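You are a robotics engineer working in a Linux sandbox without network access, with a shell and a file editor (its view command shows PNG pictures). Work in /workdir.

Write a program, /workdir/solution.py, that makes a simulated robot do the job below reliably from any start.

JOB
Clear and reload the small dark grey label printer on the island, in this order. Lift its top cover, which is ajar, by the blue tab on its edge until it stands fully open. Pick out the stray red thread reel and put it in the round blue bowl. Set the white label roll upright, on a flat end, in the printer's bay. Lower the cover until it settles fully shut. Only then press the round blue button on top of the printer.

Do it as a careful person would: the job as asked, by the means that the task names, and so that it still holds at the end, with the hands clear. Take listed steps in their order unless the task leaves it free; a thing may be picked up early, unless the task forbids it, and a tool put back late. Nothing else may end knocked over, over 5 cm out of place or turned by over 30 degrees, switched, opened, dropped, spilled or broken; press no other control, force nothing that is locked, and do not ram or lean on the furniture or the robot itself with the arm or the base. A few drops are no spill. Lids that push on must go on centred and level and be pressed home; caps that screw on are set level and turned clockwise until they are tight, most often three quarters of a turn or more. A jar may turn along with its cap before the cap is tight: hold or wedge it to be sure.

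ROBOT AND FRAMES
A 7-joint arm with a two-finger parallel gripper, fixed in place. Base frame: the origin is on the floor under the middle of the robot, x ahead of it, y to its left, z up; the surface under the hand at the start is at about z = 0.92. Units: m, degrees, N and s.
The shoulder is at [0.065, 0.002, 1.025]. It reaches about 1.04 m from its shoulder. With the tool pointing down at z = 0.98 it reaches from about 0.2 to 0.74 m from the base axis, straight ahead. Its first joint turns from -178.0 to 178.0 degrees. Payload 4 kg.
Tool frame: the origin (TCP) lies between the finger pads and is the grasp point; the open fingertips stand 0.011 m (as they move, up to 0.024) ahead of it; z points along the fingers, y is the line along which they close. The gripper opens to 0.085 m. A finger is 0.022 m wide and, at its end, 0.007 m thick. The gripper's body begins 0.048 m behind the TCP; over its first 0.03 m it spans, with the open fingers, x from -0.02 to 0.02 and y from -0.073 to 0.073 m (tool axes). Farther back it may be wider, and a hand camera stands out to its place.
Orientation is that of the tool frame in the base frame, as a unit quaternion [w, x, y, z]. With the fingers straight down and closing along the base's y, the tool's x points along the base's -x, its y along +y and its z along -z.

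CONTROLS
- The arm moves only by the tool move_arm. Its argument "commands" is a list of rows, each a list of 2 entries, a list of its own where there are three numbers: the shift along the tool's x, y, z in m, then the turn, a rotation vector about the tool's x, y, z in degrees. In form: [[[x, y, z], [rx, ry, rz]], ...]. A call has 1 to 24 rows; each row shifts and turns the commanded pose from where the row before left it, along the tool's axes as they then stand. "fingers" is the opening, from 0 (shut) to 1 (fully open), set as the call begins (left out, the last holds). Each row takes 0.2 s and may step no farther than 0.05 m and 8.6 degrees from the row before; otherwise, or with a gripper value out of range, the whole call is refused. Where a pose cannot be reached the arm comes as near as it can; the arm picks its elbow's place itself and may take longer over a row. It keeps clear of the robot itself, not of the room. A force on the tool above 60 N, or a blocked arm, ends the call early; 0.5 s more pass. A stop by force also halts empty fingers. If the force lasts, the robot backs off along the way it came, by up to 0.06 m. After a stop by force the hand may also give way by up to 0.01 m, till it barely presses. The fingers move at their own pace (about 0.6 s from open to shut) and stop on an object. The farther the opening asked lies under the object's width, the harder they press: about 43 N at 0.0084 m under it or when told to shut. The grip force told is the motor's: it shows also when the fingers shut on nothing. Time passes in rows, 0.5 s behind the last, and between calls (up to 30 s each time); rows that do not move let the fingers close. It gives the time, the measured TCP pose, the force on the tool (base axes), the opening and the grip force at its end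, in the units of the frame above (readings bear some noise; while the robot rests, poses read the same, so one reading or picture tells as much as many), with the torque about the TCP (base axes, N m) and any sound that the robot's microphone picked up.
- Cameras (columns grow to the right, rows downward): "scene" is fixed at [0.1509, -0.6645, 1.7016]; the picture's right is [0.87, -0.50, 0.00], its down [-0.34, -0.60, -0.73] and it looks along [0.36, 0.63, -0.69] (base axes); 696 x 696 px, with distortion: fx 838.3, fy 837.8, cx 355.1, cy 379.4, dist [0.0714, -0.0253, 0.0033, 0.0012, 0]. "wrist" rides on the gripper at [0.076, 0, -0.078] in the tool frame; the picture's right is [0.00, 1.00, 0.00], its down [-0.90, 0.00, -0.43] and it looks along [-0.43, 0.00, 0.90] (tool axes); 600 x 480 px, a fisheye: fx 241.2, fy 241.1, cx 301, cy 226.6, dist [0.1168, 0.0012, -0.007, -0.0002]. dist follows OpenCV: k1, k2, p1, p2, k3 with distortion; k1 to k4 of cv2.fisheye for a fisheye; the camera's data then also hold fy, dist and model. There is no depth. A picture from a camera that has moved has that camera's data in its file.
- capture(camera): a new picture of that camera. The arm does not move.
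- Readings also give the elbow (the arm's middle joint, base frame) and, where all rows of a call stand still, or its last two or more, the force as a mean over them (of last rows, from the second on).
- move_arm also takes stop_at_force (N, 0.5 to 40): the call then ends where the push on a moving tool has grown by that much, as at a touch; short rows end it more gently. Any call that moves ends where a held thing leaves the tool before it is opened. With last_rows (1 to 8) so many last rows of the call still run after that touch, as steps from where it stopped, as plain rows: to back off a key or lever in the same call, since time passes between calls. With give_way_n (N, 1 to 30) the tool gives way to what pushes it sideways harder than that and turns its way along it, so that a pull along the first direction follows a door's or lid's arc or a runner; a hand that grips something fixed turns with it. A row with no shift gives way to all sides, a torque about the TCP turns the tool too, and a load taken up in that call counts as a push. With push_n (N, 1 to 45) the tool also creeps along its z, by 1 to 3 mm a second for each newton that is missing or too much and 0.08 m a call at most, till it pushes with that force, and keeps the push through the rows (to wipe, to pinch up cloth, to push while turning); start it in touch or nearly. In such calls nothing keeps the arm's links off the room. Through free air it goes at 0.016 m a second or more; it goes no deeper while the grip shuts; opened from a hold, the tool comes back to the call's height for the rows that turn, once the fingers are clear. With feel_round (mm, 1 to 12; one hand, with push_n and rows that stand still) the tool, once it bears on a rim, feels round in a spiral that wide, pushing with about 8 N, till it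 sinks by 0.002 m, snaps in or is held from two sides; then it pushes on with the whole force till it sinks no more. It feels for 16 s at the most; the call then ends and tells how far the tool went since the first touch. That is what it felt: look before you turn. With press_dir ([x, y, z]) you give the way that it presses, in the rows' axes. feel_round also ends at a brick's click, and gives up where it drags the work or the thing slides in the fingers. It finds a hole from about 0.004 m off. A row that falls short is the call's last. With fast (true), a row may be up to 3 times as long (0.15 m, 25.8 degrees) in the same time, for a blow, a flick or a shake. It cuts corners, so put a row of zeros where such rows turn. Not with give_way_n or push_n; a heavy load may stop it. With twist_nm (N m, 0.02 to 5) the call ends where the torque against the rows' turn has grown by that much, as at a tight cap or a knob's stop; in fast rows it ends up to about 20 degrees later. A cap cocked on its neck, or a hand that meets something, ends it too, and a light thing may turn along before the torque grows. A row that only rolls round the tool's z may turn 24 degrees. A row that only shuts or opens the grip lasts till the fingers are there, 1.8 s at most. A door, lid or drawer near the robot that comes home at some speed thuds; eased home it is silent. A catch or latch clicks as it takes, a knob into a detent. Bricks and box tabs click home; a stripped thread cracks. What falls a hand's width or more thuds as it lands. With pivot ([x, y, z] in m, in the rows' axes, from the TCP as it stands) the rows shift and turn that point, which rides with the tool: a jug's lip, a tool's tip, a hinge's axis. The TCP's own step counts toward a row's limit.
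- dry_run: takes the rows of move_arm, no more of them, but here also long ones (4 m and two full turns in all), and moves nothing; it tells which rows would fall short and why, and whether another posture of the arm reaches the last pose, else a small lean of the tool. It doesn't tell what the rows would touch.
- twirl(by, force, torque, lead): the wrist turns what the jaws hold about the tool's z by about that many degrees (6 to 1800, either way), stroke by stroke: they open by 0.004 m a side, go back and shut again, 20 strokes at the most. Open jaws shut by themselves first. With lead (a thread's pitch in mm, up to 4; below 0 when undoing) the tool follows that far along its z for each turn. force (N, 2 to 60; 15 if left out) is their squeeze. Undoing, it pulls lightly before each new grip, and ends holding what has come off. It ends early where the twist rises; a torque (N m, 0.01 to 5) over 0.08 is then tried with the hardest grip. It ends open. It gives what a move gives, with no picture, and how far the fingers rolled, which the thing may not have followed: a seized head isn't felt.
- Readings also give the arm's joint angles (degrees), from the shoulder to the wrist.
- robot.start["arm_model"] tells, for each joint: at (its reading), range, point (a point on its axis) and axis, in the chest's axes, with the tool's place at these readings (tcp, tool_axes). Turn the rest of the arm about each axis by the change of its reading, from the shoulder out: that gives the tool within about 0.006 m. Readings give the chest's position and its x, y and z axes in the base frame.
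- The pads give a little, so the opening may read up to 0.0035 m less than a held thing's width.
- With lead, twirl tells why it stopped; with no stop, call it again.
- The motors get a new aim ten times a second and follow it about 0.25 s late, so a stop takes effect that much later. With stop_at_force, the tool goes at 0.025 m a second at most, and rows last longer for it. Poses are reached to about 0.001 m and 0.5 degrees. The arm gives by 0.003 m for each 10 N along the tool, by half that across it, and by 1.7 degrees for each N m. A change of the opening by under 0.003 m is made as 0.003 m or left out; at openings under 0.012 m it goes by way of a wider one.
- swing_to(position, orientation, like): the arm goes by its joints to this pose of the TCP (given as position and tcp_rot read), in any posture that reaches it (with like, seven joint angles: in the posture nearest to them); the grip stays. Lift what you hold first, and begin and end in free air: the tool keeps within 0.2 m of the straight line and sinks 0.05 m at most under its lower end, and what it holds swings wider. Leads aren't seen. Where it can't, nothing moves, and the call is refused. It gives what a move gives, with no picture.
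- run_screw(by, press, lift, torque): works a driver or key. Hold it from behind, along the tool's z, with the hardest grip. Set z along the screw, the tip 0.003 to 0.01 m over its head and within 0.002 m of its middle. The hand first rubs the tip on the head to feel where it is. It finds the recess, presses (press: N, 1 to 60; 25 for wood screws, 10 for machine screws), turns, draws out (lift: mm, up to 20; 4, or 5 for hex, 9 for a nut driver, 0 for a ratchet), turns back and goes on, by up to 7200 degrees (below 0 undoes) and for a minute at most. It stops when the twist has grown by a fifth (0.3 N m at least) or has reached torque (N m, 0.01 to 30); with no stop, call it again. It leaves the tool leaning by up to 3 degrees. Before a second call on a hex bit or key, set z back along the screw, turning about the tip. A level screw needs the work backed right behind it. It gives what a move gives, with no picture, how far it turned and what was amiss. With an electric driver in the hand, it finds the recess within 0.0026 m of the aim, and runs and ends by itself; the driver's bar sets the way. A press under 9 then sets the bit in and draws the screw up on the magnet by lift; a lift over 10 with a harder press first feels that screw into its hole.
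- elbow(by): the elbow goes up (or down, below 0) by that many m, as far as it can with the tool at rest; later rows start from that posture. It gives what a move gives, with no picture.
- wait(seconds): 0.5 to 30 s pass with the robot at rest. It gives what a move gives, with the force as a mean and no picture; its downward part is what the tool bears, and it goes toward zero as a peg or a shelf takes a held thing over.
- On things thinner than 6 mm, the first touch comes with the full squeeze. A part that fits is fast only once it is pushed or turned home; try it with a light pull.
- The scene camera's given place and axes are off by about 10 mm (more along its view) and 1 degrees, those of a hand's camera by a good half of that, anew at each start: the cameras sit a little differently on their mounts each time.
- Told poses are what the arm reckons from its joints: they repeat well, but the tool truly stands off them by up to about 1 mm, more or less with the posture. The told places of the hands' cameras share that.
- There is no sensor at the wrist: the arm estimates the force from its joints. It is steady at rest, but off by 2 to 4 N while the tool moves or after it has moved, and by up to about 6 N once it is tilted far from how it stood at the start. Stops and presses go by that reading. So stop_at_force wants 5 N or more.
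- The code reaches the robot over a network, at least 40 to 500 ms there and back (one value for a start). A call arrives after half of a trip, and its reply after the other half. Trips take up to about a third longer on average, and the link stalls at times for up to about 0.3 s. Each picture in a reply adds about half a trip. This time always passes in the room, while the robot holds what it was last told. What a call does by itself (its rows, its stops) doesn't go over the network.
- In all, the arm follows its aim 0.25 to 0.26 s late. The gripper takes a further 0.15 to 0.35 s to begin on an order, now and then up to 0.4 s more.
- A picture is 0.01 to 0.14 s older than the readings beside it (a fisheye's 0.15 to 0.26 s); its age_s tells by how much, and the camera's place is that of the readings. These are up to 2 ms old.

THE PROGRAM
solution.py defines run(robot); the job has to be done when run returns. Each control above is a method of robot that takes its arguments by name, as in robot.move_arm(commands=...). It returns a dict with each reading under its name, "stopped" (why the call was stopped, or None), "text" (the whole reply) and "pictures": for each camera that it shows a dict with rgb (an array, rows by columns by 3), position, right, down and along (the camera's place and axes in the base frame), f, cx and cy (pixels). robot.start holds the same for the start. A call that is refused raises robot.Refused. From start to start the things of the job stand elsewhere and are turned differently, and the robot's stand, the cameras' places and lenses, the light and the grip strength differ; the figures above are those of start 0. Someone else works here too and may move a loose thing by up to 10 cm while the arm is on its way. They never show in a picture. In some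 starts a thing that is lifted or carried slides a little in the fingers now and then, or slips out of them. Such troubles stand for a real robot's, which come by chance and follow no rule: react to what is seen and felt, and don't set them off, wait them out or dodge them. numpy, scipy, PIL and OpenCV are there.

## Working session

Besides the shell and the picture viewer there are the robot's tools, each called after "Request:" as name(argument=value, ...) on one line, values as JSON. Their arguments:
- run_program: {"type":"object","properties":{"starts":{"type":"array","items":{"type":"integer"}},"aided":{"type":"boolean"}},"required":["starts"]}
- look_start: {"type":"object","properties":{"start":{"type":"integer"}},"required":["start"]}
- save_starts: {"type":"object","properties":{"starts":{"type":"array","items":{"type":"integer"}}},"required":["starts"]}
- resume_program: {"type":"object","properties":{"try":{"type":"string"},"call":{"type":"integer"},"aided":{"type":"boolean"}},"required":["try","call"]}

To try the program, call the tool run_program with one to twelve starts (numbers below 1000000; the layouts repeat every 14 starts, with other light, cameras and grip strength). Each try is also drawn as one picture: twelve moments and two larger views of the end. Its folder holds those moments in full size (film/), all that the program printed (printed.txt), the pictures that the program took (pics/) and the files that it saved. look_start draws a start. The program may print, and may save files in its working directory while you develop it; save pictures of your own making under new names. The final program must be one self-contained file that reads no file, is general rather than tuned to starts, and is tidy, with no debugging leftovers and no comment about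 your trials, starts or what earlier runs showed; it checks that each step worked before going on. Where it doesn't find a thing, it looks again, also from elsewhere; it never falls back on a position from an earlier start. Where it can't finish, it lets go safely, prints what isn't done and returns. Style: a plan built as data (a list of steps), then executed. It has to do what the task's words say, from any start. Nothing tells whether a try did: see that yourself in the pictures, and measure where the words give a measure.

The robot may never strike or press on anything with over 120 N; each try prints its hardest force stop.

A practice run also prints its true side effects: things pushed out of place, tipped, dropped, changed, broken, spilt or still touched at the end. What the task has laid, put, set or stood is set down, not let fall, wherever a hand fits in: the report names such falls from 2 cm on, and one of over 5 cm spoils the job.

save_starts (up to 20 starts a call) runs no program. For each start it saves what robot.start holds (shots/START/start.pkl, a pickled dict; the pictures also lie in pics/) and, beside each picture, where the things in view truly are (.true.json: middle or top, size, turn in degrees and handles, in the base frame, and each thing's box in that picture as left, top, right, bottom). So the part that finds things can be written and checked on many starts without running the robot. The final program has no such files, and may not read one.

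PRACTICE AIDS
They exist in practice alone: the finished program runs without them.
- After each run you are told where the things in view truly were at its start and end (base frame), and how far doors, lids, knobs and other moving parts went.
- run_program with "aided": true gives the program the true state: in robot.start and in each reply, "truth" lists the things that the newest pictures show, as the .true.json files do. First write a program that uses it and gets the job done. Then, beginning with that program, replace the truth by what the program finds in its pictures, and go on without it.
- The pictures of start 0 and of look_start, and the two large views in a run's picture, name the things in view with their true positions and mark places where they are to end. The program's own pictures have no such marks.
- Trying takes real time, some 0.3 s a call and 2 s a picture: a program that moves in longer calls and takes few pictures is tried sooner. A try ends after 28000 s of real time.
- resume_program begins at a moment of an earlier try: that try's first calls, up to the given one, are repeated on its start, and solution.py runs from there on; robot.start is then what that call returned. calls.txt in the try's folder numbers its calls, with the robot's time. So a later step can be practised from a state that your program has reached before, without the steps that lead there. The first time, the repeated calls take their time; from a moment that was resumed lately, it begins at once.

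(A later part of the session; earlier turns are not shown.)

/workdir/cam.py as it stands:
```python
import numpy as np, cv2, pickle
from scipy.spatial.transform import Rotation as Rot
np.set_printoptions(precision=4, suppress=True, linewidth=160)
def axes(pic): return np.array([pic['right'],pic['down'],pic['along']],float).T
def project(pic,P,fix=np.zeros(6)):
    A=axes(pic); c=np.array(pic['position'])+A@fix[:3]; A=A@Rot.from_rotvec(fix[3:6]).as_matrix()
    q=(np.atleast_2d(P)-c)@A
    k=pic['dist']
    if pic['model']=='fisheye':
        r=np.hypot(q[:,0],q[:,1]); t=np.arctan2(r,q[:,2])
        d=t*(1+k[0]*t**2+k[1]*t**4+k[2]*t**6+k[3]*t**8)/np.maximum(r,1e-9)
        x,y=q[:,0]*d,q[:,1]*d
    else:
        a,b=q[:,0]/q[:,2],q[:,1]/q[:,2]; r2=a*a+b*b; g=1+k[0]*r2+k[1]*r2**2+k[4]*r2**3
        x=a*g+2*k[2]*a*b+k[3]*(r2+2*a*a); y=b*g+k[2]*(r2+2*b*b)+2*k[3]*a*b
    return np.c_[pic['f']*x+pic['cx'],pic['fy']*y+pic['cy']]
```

View /workdir/my/s.png

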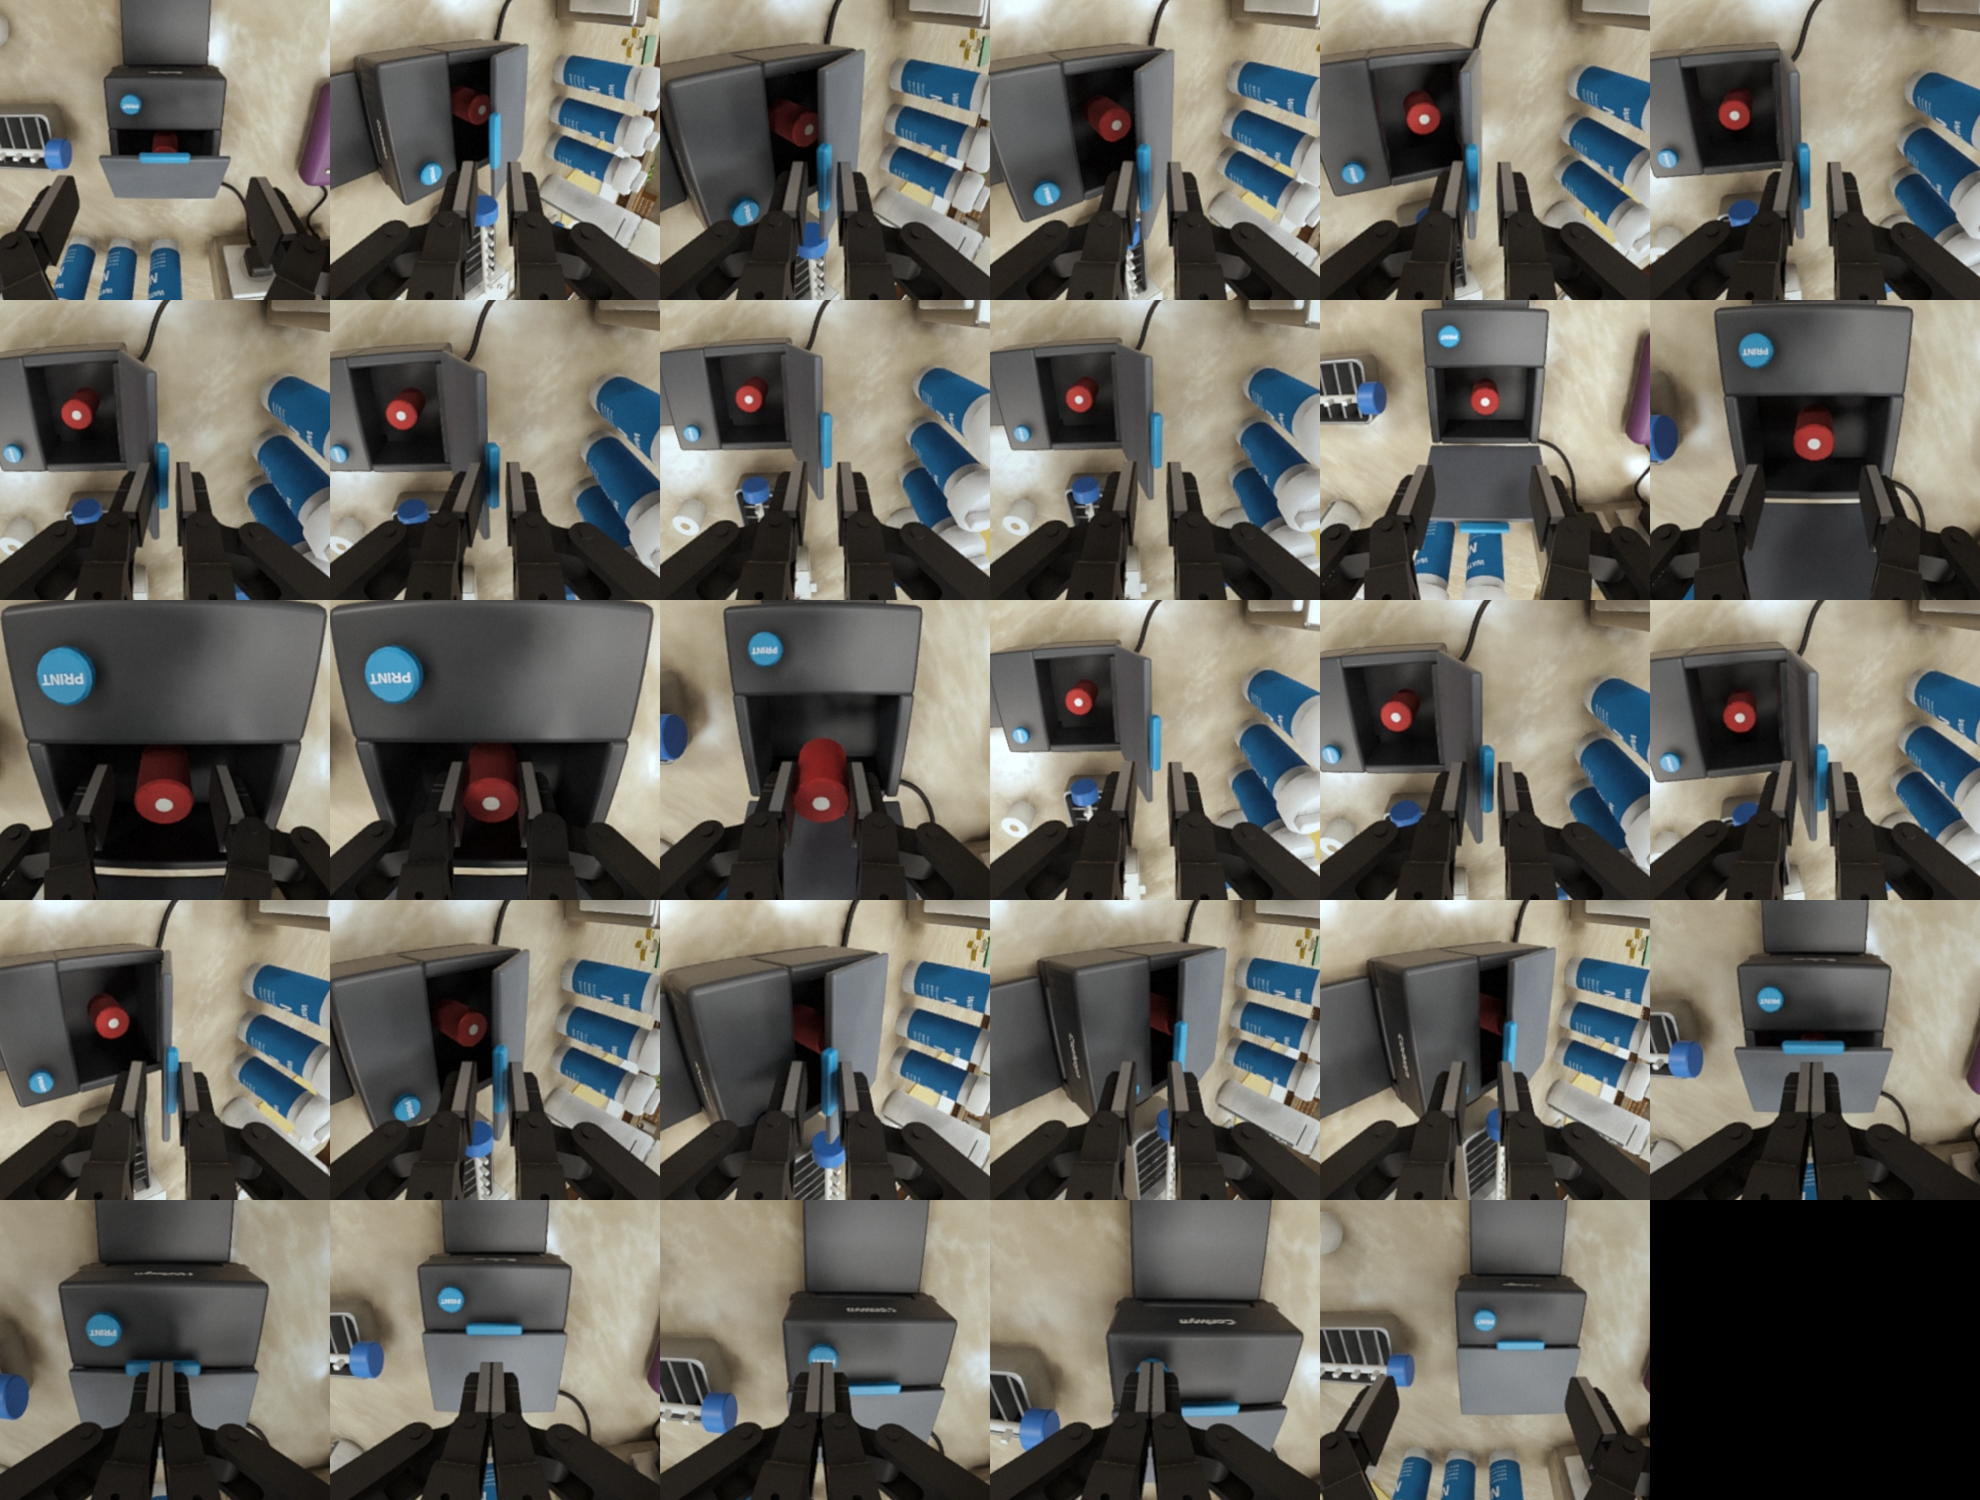

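Request:
save_starts(starts=[20,21,22,23,24,25,26,27,28,29,30,31,32,33,34,35,36,37,38,39])

```text
shots/20: start.pkl, pics/000_scene.true.json, pics/000_wrist.true.json
shots/21: start.pkl, pics/000_scene.true.json, pics/000_wrist.true.json
shots/22: start.pkl, pics/000_scene.true.json, pics/000_wrist.true.json
shots/23: start.pkl, pics/000_scene.true.json, pics/000_wrist.true.json
shots/24: start.pkl, pics/000_scene.true.json, pics/000_wrist.true.json
shots/25: start.pkl, pics/000_scene.true.json, pics/000_wrist.true.json
shots/26: start.pkl, pics/000_scene.true.json, pics/000_wrist.true.json
shots/27: start.pkl, pics/000_scene.true.json, pics/000_wrist.true.json
shots/28: start.pkl, pics/000_scene.true.json, pics/000_wrist.true.json
shots/29: start.pkl, pics/000_scene.true.json, pics/000_wrist.true.json
shots/30: start.pkl, pics/000_scene.true.json, pics/000_wrist.true.json
shots/31: start.pkl, pics/000_scene.true.json, pics/000_wrist.true.json
shots/32: start.pkl, pics/000_scene.true.json, pics/000_wrist.true.json
shots/33: start.pkl, pics/000_scene.true.json, pics/000_wrist.true.json
shots/34: start.pkl, pics/000_scene.true.json, pics/000_wrist.true.json
shots/35: start.pkl, pics/000_scene.true.json, pics/000_wrist.true.json
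shots/36: start.pkl, pics/000_scene.true.json, pics/000_wrist.true.json
shots/37: start.pkl, pics/000_scene.true.json, pics/000_wrist.true.json
shots/38: start.pkl, pics/000_scene.true.json, pics/000_wrist.true.json
shots/39: start.pkl, pics/000_scene.true.json, pics/000_wrist.true.json
```

Request:
save_starts(starts=[40,41,42,43,44,45,46,47,48,49,50,51,52,53,54,55,56,57,58,59])

```text
shots/40: start.pkl, pics/000_scene.true.json, pics/000_wrist.true.json
shots/41: start.pkl, pics/000_scene.true.json, pics/000_wrist.true.json
shots/42: start.pkl, pics/000_scene.true.json, pics/000_wrist.true.json
shots/43: start.pkl, pics/000_scene.true.json, pics/000_wrist.true.json
shots/44: start.pkl, pics/000_scene.true.json, pics/000_wrist.true.json
shots/45: start.pkl, pics/000_scene.true.json, pics/000_wrist.true.json
shots/46: start.pkl, pics/000_scene.true.json, pics/000_wrist.true.json
shots/47: start.pkl, pics/000_scene.true.json, pics/000_wrist.true.json
shots/48: start.pkl, pics/000_scene.true.json, pics/000_wrist.true.json
shots/49: start.pkl, pics/000_scene.true.json, pics/000_wrist.true.json
shots/50: start.pkl, pics/000_scene.true.json, pics/000_wrist.true.json
shots/51: start.pkl, pics/000_scene.true.json, pics/000_wrist.true.json
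shots/52: start.pkl, pics/000_scene.true.json, pics/000_wrist.true.json
shots/53: start.pkl, pics/000_scene.true.json, pics/000_wrist.true.json
shots/54: start.pkl, pics/000_scene.true.json, pics/000_wrist.true.json
shots/55: start.pkl, pics/000_scene.true.json, pics/000_wrist.true.json
shots/56: start.pkl, pics/000_scene.true.json, pics/000_wrist.true.json
shots/57: start.pkl, pics/000_scene.true.json, pics/000_wrist.true.json
shots/58: start.pkl, pics/000_scene.true.json, pics/000_wrist.true.json
shots/59: start.pkl, pics/000_scene.true.json, pics/000_wrist.true.json
```

```bash
cd /workdir; cat > stats.py <<'E'
from cam import *
import json
def truth(i):
    T={}
    for c in ['scene','wrist']:
        for t in json.load(open(f'shots/{i}/pics/000_{c}.true.json'))['things']: T.setdefault(t['name'],t)
    return T
if __name__=='__main__':
  tiles=[]
  for i in range(60):
    s=pickle.load(open(f'shots/{i}/start.pkl','rb')); w=s['pictures']['wrist']; T=truth(i)
    R=Rot.from_quat(np.roll(s['tcp_rot'],-1)).as_matrix()
    cnt=np.median(w['rgb'][100:200,150:450].reshape(-1,3),0)
    print(i,T['printer lid']['pivot'],T['printer lid']['now'],T['label roll']['centre'][:2],T['label roll']['size'],T['dessert coupe']['centre'][:2],s['position'],round(s['joint angles'][6]),'cam',R.T@(w['position']-s['position']),w['f'],cnt)
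    tiles.append(cv2.resize(w['rgb'],(200,160),interpolation=cv2.INTER_AREA))
  cv2.imwrite('my/s.png',np.vstack([np.hstack(tiles[k*10:k*10+10]) for k in range(6)])[...,::-1])
E
python3 stats.py | awk 'NR>28' | cut -c1-200
```

```text
28 [0.6, 0.09, 0.983] 25.0 [0.212, -0.228] [0.044, 0.044, 0.04] [0.55, -0.37] [0.3716, -0.0611, 1.1758] -129 cam [ 0.0766 -0.0005 -0.0799] 241.2 [195. 186. 158.]
29 [0.65, 0.09, 0.983] 25.0 [0.503, -0.337] [0.044, 0.044, 0.04] [0.6, -0.37] [0.3734, -0.0509, 1.1756] -135 cam [ 0.0767  0.0001 -0.0798] 241.2 [241. 231. 204.]
30 [0.65, 0.09, 0.983] 25.0 [0.47, -0.11] [0.044, 0.044, 0.04] [0.6, -0.37] [0.3613, -0.1038, 1.1758] -161 cam [ 0.077  -0.0007 -0.0797] 241.2 [207. 194. 166.]
31 [0.65, 0.09, 0.983] 25.0 [0.379, -0.082] [0.044, 0.044, 0.04] [0.551, -0.389] [0.463, 0.2207, 1.176] 146 cam [ 0.0773 -0.0004 -0.0798] 241.2 [203. 197. 174.]
32 [0.65, 0.04, 0.983] 25.0 [0.376, -0.438] [0.044, 0.044, 0.04] [0.449, -0.296] [0.3391, -0.1626, 1.2079] -148 cam [ 0.0753  0.0002 -0.078 ] 241.2 [202. 201. 178.]
33 [0.65, 0.14, 0.983] 25.0 [0.481, -0.348] [0.044, 0.044, 0.04] [0.6, -0.32] [0.3657, -0.0886, 1.1758] -163 cam [ 0.0775  0.0004 -0.0796] 241.2 [194. 177. 156.]
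34 [0.6, 0.14, 0.983] 25.0 [0.25, -0.097] [0.044, 0.044, 0.04] [0.499, -0.326] [0.3105, -0.2127, 1.2192] -138 cam [ 0.0774  0.0002 -0.0796] 241.2 [188. 185. 166.]
35 [0.6, 0.09, 0.983] 25.0 [0.236, -0.125] [0.044, 0.044, 0.04] [0.399, -0.334] [0.3762, 0.0094, 1.1756] -146 cam [ 0.0778  0.0001 -0.0797] 241.2 [200. 200. 178.]
36 [0.65, 0.04, 0.983] 25.0 [0.494, -0.305] [0.044, 0.044, 0.04] [0.6, -0.42] [0.2369, -0.2925, 1.1758] -119 cam [ 0.0761  0.0004 -0.0763] 241.2 [154. 136. 104.]
37 [0.6, 0.14, 0.983] 25.0 [0.189, -0.397] [0.044, 0.044, 0.04] [0.514, -0.342] [0.3643, 0.0936, 1.1755] 139 cam [ 0.0778  0.0001 -0.0796] 241.2 [212. 203. 181.]
38 [0.65, 0.14, 0.983] 25.0 [0.256, -0.274] [0.044, 0.044, 0.04] [0.6, -0.32] [0.341, -0.1587, 1.1763] -150 cam [ 0.0771 -0.0003 -0.0797] 241.2 [189. 187. 167.]
39 [0.6, 0.09, 0.983] 25.0 [0.433, -0.273] [0.044, 0.044, 0.04] [0.512, -0.381] [0.3734, -0.0475, 1.2166] -170 cam [ 0.0766 -0.0005 -0.0796] 241.2 [211. 212. 191.]
40 [0.6, 0.09, 0.983] 25.0 [0.373, -0.115] [0.044, 0.044, 0.04] [0.55, -0.37] [0.3306, 0.179, 1.2157] 147 cam [ 0.0766  0.0004 -0.0799] 241.2 [211. 213. 192.]
41 [0.65, 0.04, 0.983] 25.0 [0.311, -0.219] [0.044, 0.044, 0.04] [0.6, -0.42] [0.3746, -0.038, 1.1982] 157 cam [ 0.0771 -0.0007 -0.0794] 241.2 [220. 217. 190.]
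42 [0.6, 0.09, 0.983] 25.0 [0.212, -0.228] [0.044, 0.044, 0.04] [0.55, -0.37] [0.2765, 0.2552, 1.1761] 131 cam [ 0.0761  0.0003 -0.0795] 241.2 [238. 238. 219.]
43 [0.65, 0.09, 0.983] 25.0 [0.503, -0.337] [0.044, 0.044, 0.04] [0.6, -0.37] [0.4311, 0.1605, 1.1762] 149 cam [ 0.0764  0.0004 -0.0796] 241.2 [209. 209. 184.]
44 [0.65, 0.09, 0.983] 25.0 [0.47, -0.11] [0.044, 0.044, 0.04] [0.6, -0.37] [0.4222, 0.1823, 1.1761] 145 cam [ 0.0765  0.0007 -0.0794] 241.2 [213. 201. 179.]
45 [0.65, 0.09, 0.983] 25.0 [0.379, -0.082] [0.044, 0.044, 0.04] [0.551, -0.389] [0.3672, -0.0829, 1.1756] -164 cam [ 0.0764  0.0004 -0.0798] 241.2 [196. 183. 157.]
46 [0.65, 0.04, 0.983] 25.0 [0.376, -0.438] [0.044, 0.044, 0.04] [0.449, -0.296] [0.4059, 0.1119, 1.1759] 150 cam [ 0.0775  0.0002 -0.0797] 241.2 [224. 216. 189.]
47 [0.65, 0.14, 0.983] 25.0 [0.481, -0.348] [0.044, 0.044, 0.04] [0.6, -0.32] [0.3948, 0.2351, 1.1753] 144 cam [ 0.0774 -0.0005 -0.0796] 241.2 [180. 179. 160.]
48 [0.6, 0.14, 0.983] 25.0 [0.25, -0.097] [0.044, 0.044, 0.04] [0.499, -0.326] [0.2437, 0.2867, 1.1761] 123 cam [ 0.0773 -0.0006 -0.0793] 241.2 [183. 182. 160.]
49 [0.6, 0.09, 0.983] 25.0 [0.236, -0.125] [0.044, 0.044, 0.04] [0.399, -0.334] [0.3326, 0.3175, 1.176] 131 cam [ 0.0775 -0.0005 -0.0794] 241.2 [201. 202. 180.]
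50 [0.65, 0.04, 0.983] 25.0 [0.494, -0.305] [0.044, 0.044, 0.04] [0.6, -0.42] [0.3764, -0.0042, 1.2053] 161 cam [ 0.0768 -0.0005 -0.0796] 241.2 [231. 230. 207.]
51 [0.6, 0.14, 0.983] 25.0 [0.189, -0.397] [0.044, 0.044, 0.04] [0.514, -0.342] [0.2513, 0.2811, 1.1759] 124 cam [ 0.0764  0.0002 -0.0798] 241.2 [181. 173. 146.]
52 [0.65, 0.14, 0.983] 25.0 [0.256, -0.274] [0.044, 0.044, 0.04] [0.6, -0.32] [0.3581, 0.1156, 1.1759] 159 cam [ 0.076  -0.0001 -0.0798] 241.2 [176. 179. 167.]
53 [0.6, 0.09, 0.983] 25.0 [0.433, -0.273] [0.044, 0.044, 0.04] [0.512, -0.381] [0.3395, -0.162, 1.176] -149 cam [ 0.0768 -0.0001 -0.0792] 241.2 [230. 235. 218.]
54 [0.6, 0.09, 0.983] 25.0 [0.373, -0.115] [0.044, 0.044, 0.04] [0.55, -0.37] [0.3382, 0.312, 1.1759] 132 cam [ 0.0768  0.0002 -0.0797] 241.2 [177.  169.  149.5]
55 [0.65, 0.04, 0.983] 25.0 [0.311, -0.219] [0.044, 0.044, 0.04] [0.6, -0.42] [0.3761, 0.0152, 1.2277] 150 cam [ 0.0767  0.0002 -0.0799] 241.2 [185. 189. 180.]
56 [0.6, 0.09, 0.983] 25.0 [0.212, -0.228] [0.044, 0.044, 0.04] [0.55, -0.37] [0.3373, -0.1674, 1.1759] -148 cam [ 0.0762 -0.0004 -0.0795] 241.2 [183. 181. 163.]
57 [0.65, 0.09, 0.983] 25.0 [0.503, -0.337] [0.044, 0.044, 0.04] [0.6, -0.37] [0.3766, -0.0048, 1.1758] -143 cam [ 0.0769 -0.0004 -0.0796] 241.2 [212. 201. 175.]
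58 [0.65, 0.09, 0.983] 25.0 [0.47, -0.11] [0.044, 0.044, 0.04] [0.6, -0.37] [0.3614, 0.2841, 1.1752] 137 cam [ 0.0775  0.0001 -0.0795] 241.2 [208. 211. 199.]
59 [0.65, 0.09, 0.983] 25.0 [0.379, -0.082] [0.044, 0.044, 0.04] [0.551, -0.389] [0.3441, 0.3133, 1.1755] 134 cam [ 0.0766  0.0001 -0.0795] 241.2 [203. 204. 185.]
```

View /workdir/my/s.png

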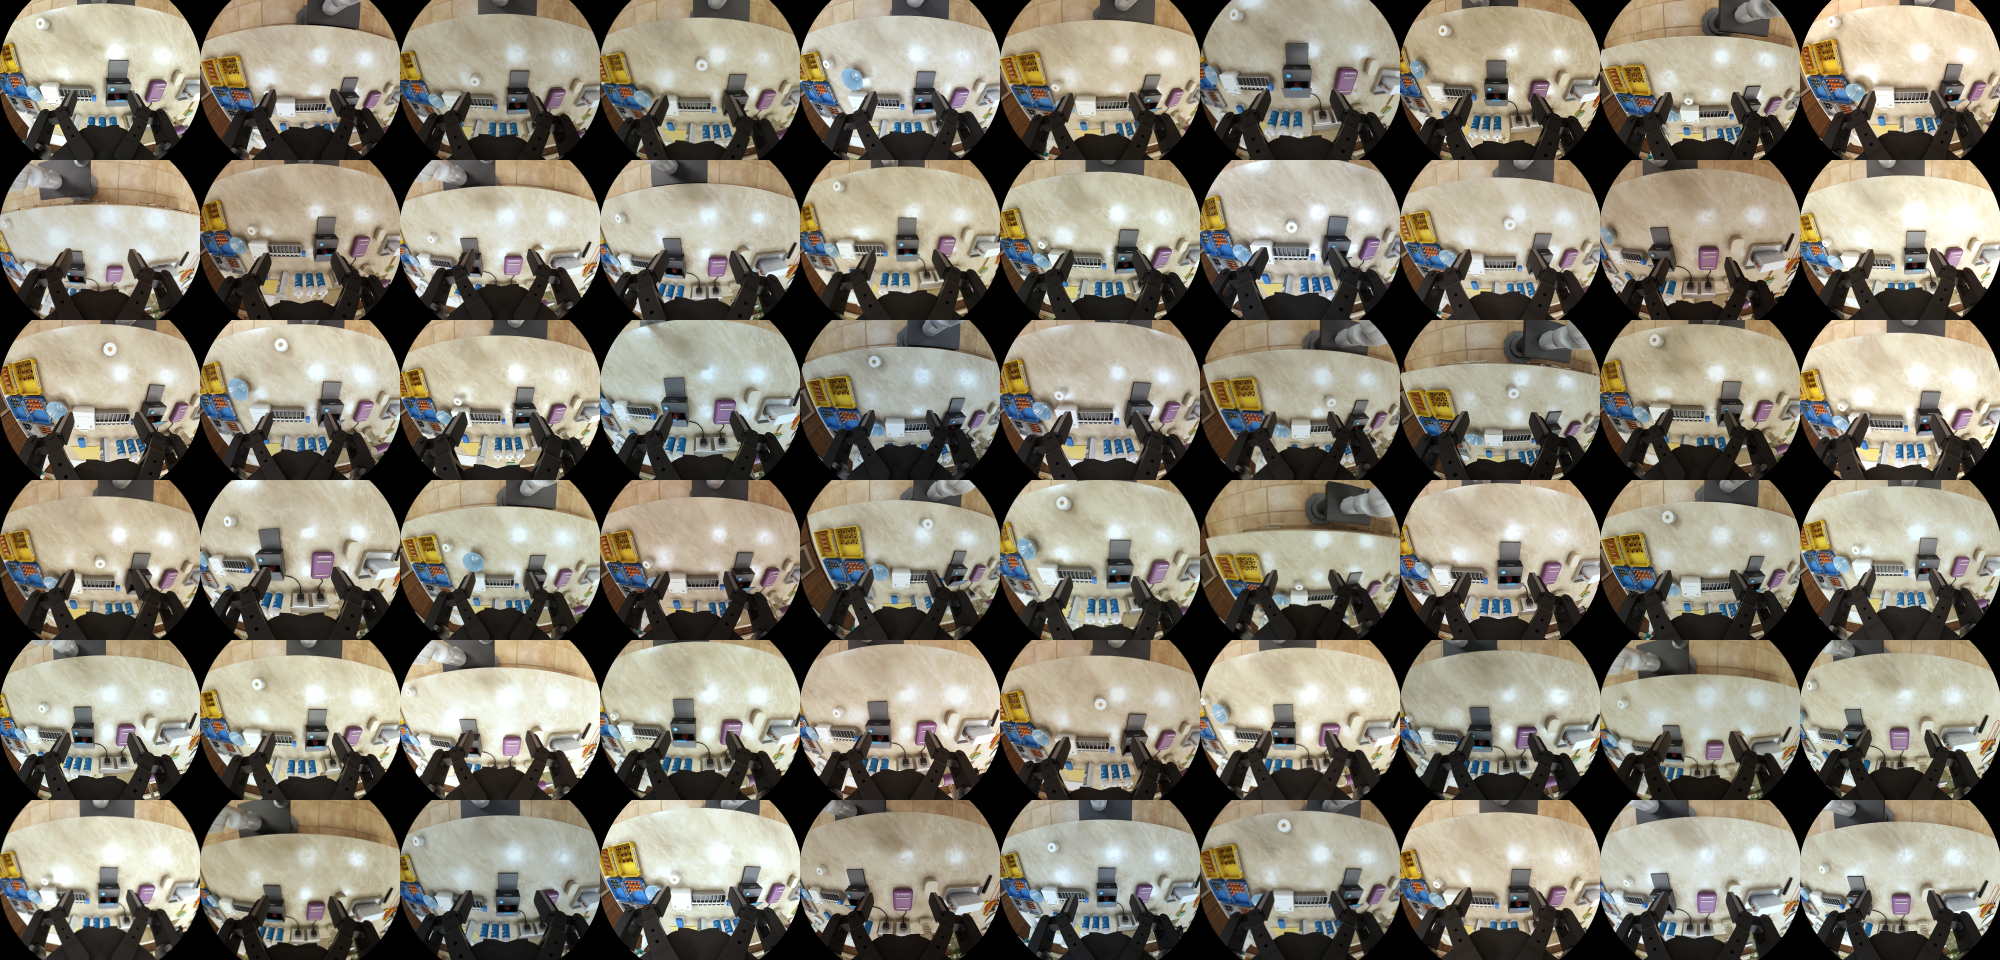

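```bash
cd /workdir; mkdir -p src; cat > src/hand.py <<'E'
# ---------------------------------------------------------------- the arm

DOWN = np.diag([-1.0, 1.0, -1.0])    # fingers down, hand camera on the robot's side
UP = np.array([0.0, 0.0, 1.0])
FULL_GAP = 0.085
WRIST_BEHIND_TCP = 0.31
WRIST_REACH = 0.715                  # from the shoulder, with the elbow still a little bent
MOST_TWIST = 172.0                   # the last joint cannot pass through 180 degrees


class Trouble(Exception):
    """A step did not go as planned; it may be tried again."""


def turn(axis, degrees):
    return Rotation.from_rotvec(np.radians(degrees) * np.asarray(axis, float)).as_matrix()


def wrap(degrees):
    return (degrees + 180.0) % 360.0 - 180.0


def heading(vector):
    return np.degrees(np.arctan2(vector[1], vector[0]))


def level(degrees):
    """The level unit vector with this heading."""
    return turn(UP, degrees)[:, 0]


def at_height(point, z):
    return np.array([point[0], point[1], z])


def apart(a, b):
    """The distance between two points as seen from above."""
    return float(np.hypot(a[0] - b[0], a[1] - b[1]))


def tip_length(gap):
    """How far the fingertips stand ahead of the TCP: they swing forward as they close."""
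    return np.sqrt(0.0575 ** 2 - (gap / 2 - 0.0057) ** 2) - 0.033


class Hand:
    """Turns poses in the base frame into the relative rows that the arm takes."""

    def __init__(self, robot):
        self.robot = robot
        self.reply = robot.start
        self.shoulder = np.array(self.reply["chest position"]) + self.reply["arm_model"]["point"][1]
        self.sounds = []
        self.p, self.R = self.measured()

    def measured(self):
        return (np.array(self.reply["position"], float),
                Rotation.from_quat(np.roll(self.reply["tcp_rot"], -1)).as_matrix())

    @property
    def gap(self):
        return self.reply["finger_gap"]

    def bearing(self, p):
        return heading(p - self.shoulder)

    def twist(self, p, yaw):
        """About where the last joint stands when the tool at p has this yaw."""
        return wrap(yaw - self.bearing(p) + 180.0)

    def facing(self, p, yaw=None):
        """Fingers down at p, as near to this yaw as the wrist allows (else camera inward)."""
        twist = MOST_TWIST - 7 if yaw is None else self.twist(p, yaw)
        return turn(UP, np.clip(twist, -MOST_TWIST, MOST_TWIST) + self.bearing(p) - 180.0) @ DOWN

    def within_reach(self, p, R):
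        """R, with the fingers leaning outward as far as it takes to reach p."""
        axis = np.cross(level(self.bearing(p)), UP)
        for lean in range(0, 50):
            leaning = turn(axis, lean) @ R
            if np.linalg.norm(p - WRIST_BEHIND_TCP * leaning[:, 2] - self.shoulder) < WRIST_REACH:
                break
        return leaning

    def split(self, p, R):
        """An attitude as twist and lean (a rotation vector), which can be blended safely."""
        axis = np.cross(-UP, R[:, 2])
        lean = axis / max(np.linalg.norm(axis), 1e-9) * np.arccos(np.clip(-R[2, 2], -1, 1))
        upright = Rotation.from_rotvec(-lean).as_matrix() @ R
        return self.twist(p, heading(-upright[:, 0])), lean

    def follow(self, poses, step=0.04, **options):
        """Goes through the poses on straight lines. Returns why it stopped early, or None."""
        rows, p, R = [], self.p, self.R
        for goal, attitude in poses:
            spin = Rotation.from_matrix(R.T @ attitude).as_rotvec()
            n = int(max(np.linalg.norm(goal - p) / step, np.degrees(np.linalg.norm(spin)) / 8.0)) + 1
            shift = (goal - p) / n
            for _ in range(n):
                row = [(R.T @ shift).tolist(), np.degrees(spin / n).tolist()]
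                p, R = p + shift, R @ Rotation.from_rotvec(spin / n).as_matrix()
                rows.append((row, p, R))
        for first in range(0, len(rows), 24):
            batch = rows[first:first + 24]
            self.take(self.robot.move_arm(commands=[row for row, _, _ in batch], **options))
            _, self.p, self.R = batch[-1]
            p, R = self.measured()
            off = np.linalg.norm(p - self.p)
            skew = np.degrees(Rotation.from_matrix(R.T @ self.R).magnitude())
            pressing = np.linalg.norm(self.reply["force"]) > 4.0
            short = not pressing and (off > 0.006 or skew > 2.0)
            if self.reply["stopped"] or short:
                self.p, self.R = p, R
                return self.reply["stopped"] or "the arm fell short"
        return None

    def take(self, reply):
        self.reply = reply
        self.sounds += [line for line in reply["text"].splitlines() if line.startswith("heard")]

    def move(self, p, R=None, **options):
        return self.follow([(np.asarray(p, float), self.R if R is None else R)], **options)

    def fly(self, p, R, **options):
        """Crosses free air to p without winding the wrist past its limit or overstretching."""
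        (twist0, lean0), (twist1, lean1) = self.split(self.p, self.R), self.split(p, R)
        n = int(max(np.linalg.norm(p - self.p) / 0.035, abs(twist1 - twist0) / 7.0,
                    np.degrees(np.linalg.norm(lean1 - lean0)) / 6.0)) + 1
        poses = []
        for share in np.linspace(0, 1, n + 1)[1:]:
            q = self.p + share * (p - self.p)
            room = min(0.25, apart(p, self.shoulder) + 1 - share, apart(self.p, self.shoulder) + share)
            q = q + level(self.bearing(q)) * max(0.0, room - apart(q, self.shoulder))
            yaw = twist0 + share * (twist1 - twist0) + self.bearing(q) - 180.0
            lean = Rotation.from_rotvec(lean0 + share * (lean1 - lean0)).as_matrix()
            poses.append((q, self.within_reach(q, lean @ turn(UP, yaw) @ DOWN)))
        return self.follow(poses, step=0.049, **options)

    def set_gap(self, gap):
        still = [[[0.0, 0.0, 0.0], [0.0, 0.0, 0.0]]]
        self.take(self.robot.move_arm(commands=still * 3, fingers=min(1.0, gap / FULL_GAP)))

    def swing(self, p):
        """Takes up a plain elbow-up posture at p, whatever the posture before."""
        R, bearing = self.facing(p), self.bearing(p)
        quaternion = np.roll(Rotation.from_matrix(R).as_quat(), 1)
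        self.take(self.robot.swing_to(position=p.tolist(), orientation=quaternion.tolist(),
                                      like=[bearing - 15, 8, -20, 72, 3, 100, MOST_TWIST - 7]))
        self.p, self.R = p, R
E
cat > src/head.py <<'E'
import cv2
import numpy as np
from scipy.optimize import least_squares
from scipy.spatial.transform import Rotation


E
cat > src/logger.py <<'E'


import pickle
np.set_printoptions(precision=4, suppress=True, linewidth=200)
class Logged:
    def __init__(s, robot):
        s.robot=robot; s.start=robot.start; s.Refused=robot.Refused; s.shots=[]; s.last=robot.start; s.n=0; s.tag=''
    def __getattr__(s, name):
        f=getattr(s.robot,name)
        def call(**kw):
            import traceback
            who='>'.join(fr.name for fr in traceback.extract_stack()[:-1] if fr.filename==__file__ or 'solution' in fr.filename)[-70:]
            r=f(**kw); s.n+=1
            if name=='capture':
                pic=r['pictures'][kw['camera']]
                s.shots.append(dict(pic,rgb=cv2.imencode('.png',pic['rgb'])[1],cam=kw['camera'],tag=s.tag,who=who,n=s.n,truth=r.get('truth'),tcp=s.last['position'],quat=s.last['tcp_rot'],gap=s.last['finger_gap']))
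                print(f'#{s.n} capture[{len(s.shots)-1}]',s.tag,who)
            elif 'position' in r:
                s.last=r
                extra=[l for l in r['text'].splitlines() if l.split(':')[0] not in ('clock','position','tcp_rot','force','moment','finger_gap','grip_force','joint angles','elbow',"joints allow a turn about the tool's z of",'chest position','chest axes')]
                print(f'#{s.n}',name[:5],len(kw.get('commands',[])),{k:(round(v,3) if isinstance(v,float) else v) for k,v in kw.items() if k in('fingers','stop_at_force')},'t',r['clock'],r['position'],'F',r['force'],'gap',r['finger_gap'],r['grip_force'],'q',[round(x) for x in r['joint angles']],' | '.join(extra))
            else: print(f'#{s.n}',name,r['text'])
            return r
        return call
    def save(s): pickle.dump(s.shots,open('shots.pkl','wb'))
E
cat > src/aided.py <<'E'


def run(robot):
    robot=Logged(robot)
    try: job(robot)
    finally: robot.save()

def job(robot):
    h=Hand(robot); T={}
    def note(r):
        t=r['truth']; t=t['things'] if isinstance(t,dict) else t
        for x in t: T[x['name']]=x
    def look(tag,cam='wrist'):
        robot.tag=tag; note(robot.capture(camera=cam))
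        print('    ',{n[-5:]:(T[n].get('now') if 'lid' in n else (T[n]['centre'],T[n]['tilt'])) for n in ('printer lid','red thread reel','dessert coupe','label roll') if n in T})
    note(robot.start)
    C=lambda n: np.array(T[n]['centre'])
    h.swing(np.array([0.42,0.07,1.2])); look('survey')
    piv=np.array(T['printer lid']['pivot'])
    def lid_pose(th,finger,rad,nor,gap=0.016):
        ph=np.interp(th,[25,110],[55,84]); R=turn([0,1,0],ph-90)@turn(UP,-90)@DOWN
        t,f=np.radians(th),np.radians(ph)
        c=piv+rad*np.array([-np.cos(t),0,np.sin(t)])+nor*np.array([np.sin(t),0,np.cos(t)])
        return c-finger*gap/2*np.array([np.sin(f),0,np.cos(f)])-R[:,2]*tip_length(gap),R
    p=piv+[-0.075,0,0.09]; h.fly(p,h.facing(p,0)); look('p1')
    p=piv+[-0.05,0.03,0.09]; h.fly(p,h.facing(p,-50)); look('p2')
    p=piv+[-0.085,-0.03,0.09]; h.fly(p,h.facing(p,-110)); look('p3')
    p,R=lid_pose(25,-1,0.0812,-0.008)
    h.fly(p-0.04*R[:,2],R,fingers=0.016/0.085); look('p4')
    h.move(p,R,step=0.005,stop_at_force=8); look('in')
    h.follow([lid_pose(t,-1,0.0815,-0.001) for t in np.linspace(25,112,22)],step=0.01,stop_at_force=25); look('opened')
    h.follow([lid_pose(110,-1,0.0815,-0.004),lid_pose(110,-1,0.11,-0.004)],step=0.01); look('open')
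    # bowl
    p=np.array([0.42,-0.25,1.18]); h.fly(p,h.facing(p),fingers=1); look('survey2')
    p=at_height(C('dessert coupe'),1.10); h.fly(p,h.facing(p)); look('bowl')
    p=at_height(piv+[-0.05,0,0],1.10); h.fly(p,h.facing(p,0),fingers=0.05/0.085); look('bay')
    R=turn([0,1,0],-12)@h.facing(p,0)
    g=C('red thread reel')-R[:,2]*tip_length(0.028)
    h.move(g+[0,0,0.04],R); look('reel')
    h.move(g,R,step=0.005,stop_at_force=8); look('reel_at')
    h.set_gap(0); look('reel_grip')
    if h.move(at_height(g,1.07),step=0.02): look('lost'); look('lost','scene'); return
    look('reel_up')
    b=C('dessert coupe'); p=at_height(b,1.06); R=h.facing(p); R=turn(R[:,1],-12)@R
    if h.fly(p,R): look('lost'); look('lost','scene'); return
    look('bowl_held')
    b=C('dessert coupe'); g=at_height(b,0.929+0.02)-R[:,2]*tip_length(0.028)
    h.fly(g+[0,0,0.05],R); look('bowl_low')
    h.move(g-[0,0,0.002],h.within_reach(g,R),step=0.005,stop_at_force=6); look('reel_down')
    h.set_gap(0.042); h.fly(at_height(g,1.07),R); h.set_gap(0.07); look('reel_done')
    p=at_height(C('label roll'),1.07); 
    R=h.facing(p,180) if C('label roll')[0]>0.45 else h.facing(p)
    h.fly(p,R); look('roll')
    g=C('label roll')+[0,0,tip_length(0.044)]
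    h.move(g+[0,0,0.035],R); look('roll_low')
    g=C('label roll')+[0,0,tip_length(0.044)]
    h.move(g,R,step=0.005,stop_at_force=8); look('roll_at')
    h.set_gap(0); look('roll_grip')
    if h.move(at_height(g,1.07),step=0.02): look('lost'); look('lost','scene'); return
    look('roll_up')
    p=at_height(piv+[-0.11,0,0],1.07)
    if h.fly(p,h.facing(p,0)): look('lost'); look('lost','scene'); return
    g=at_height(piv+[-0.043,0,0],0.952+tip_length(0.044))
    h.move(at_height(g,1.05),h.facing(g,0)); look('bay_held')
    h.move(g-[0,0,0.002],step=0.005,stop_at_force=6); look('roll_down')
    h.set_gap(0.053); h.move(at_height(g,1.02),step=0.01); h.move(at_height(g,1.10)); h.set_gap(0.085); look('roll_done')
    p,R=lid_pose(110,1,0.11,0.0085); h.fly(p,R,fingers=0.016/0.085); look('pre_shut')
    h.follow([lid_pose(110,1,0.0815,0.0085)],step=0.005,stop_at_force=8); look('in2')
    h.follow([lid_pose(t,1,0.0815,0.004) for t in np.linspace(110,14,22)],step=0.01,stop_at_force=25); look('lowered')
    h.move(h.p-0.04*h.R[:,2]+[0,0,0.003],step=0.01); look('ajar')
    p=piv+[-0.081,0,0.065]; h.fly(p,h.facing(p,0),fingers=0)
    h.move(piv+[-0.081,0,0.018],step=0.003,stop_at_force=10); h.move(p,step=0.02); look('shut')
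    p=piv+[-0.106,-0.03,0.04]; h.move(p)
    h.move(piv+[-0.106,-0.03,0.010],step=0.002,stop_at_force=12)
    h.move(p+[0,0,0.08],fingers=1); look('end')
E
cat src/head.py src/hand.py src/logger.py src/aided.py > solution.py
```

```text
(no output)
```

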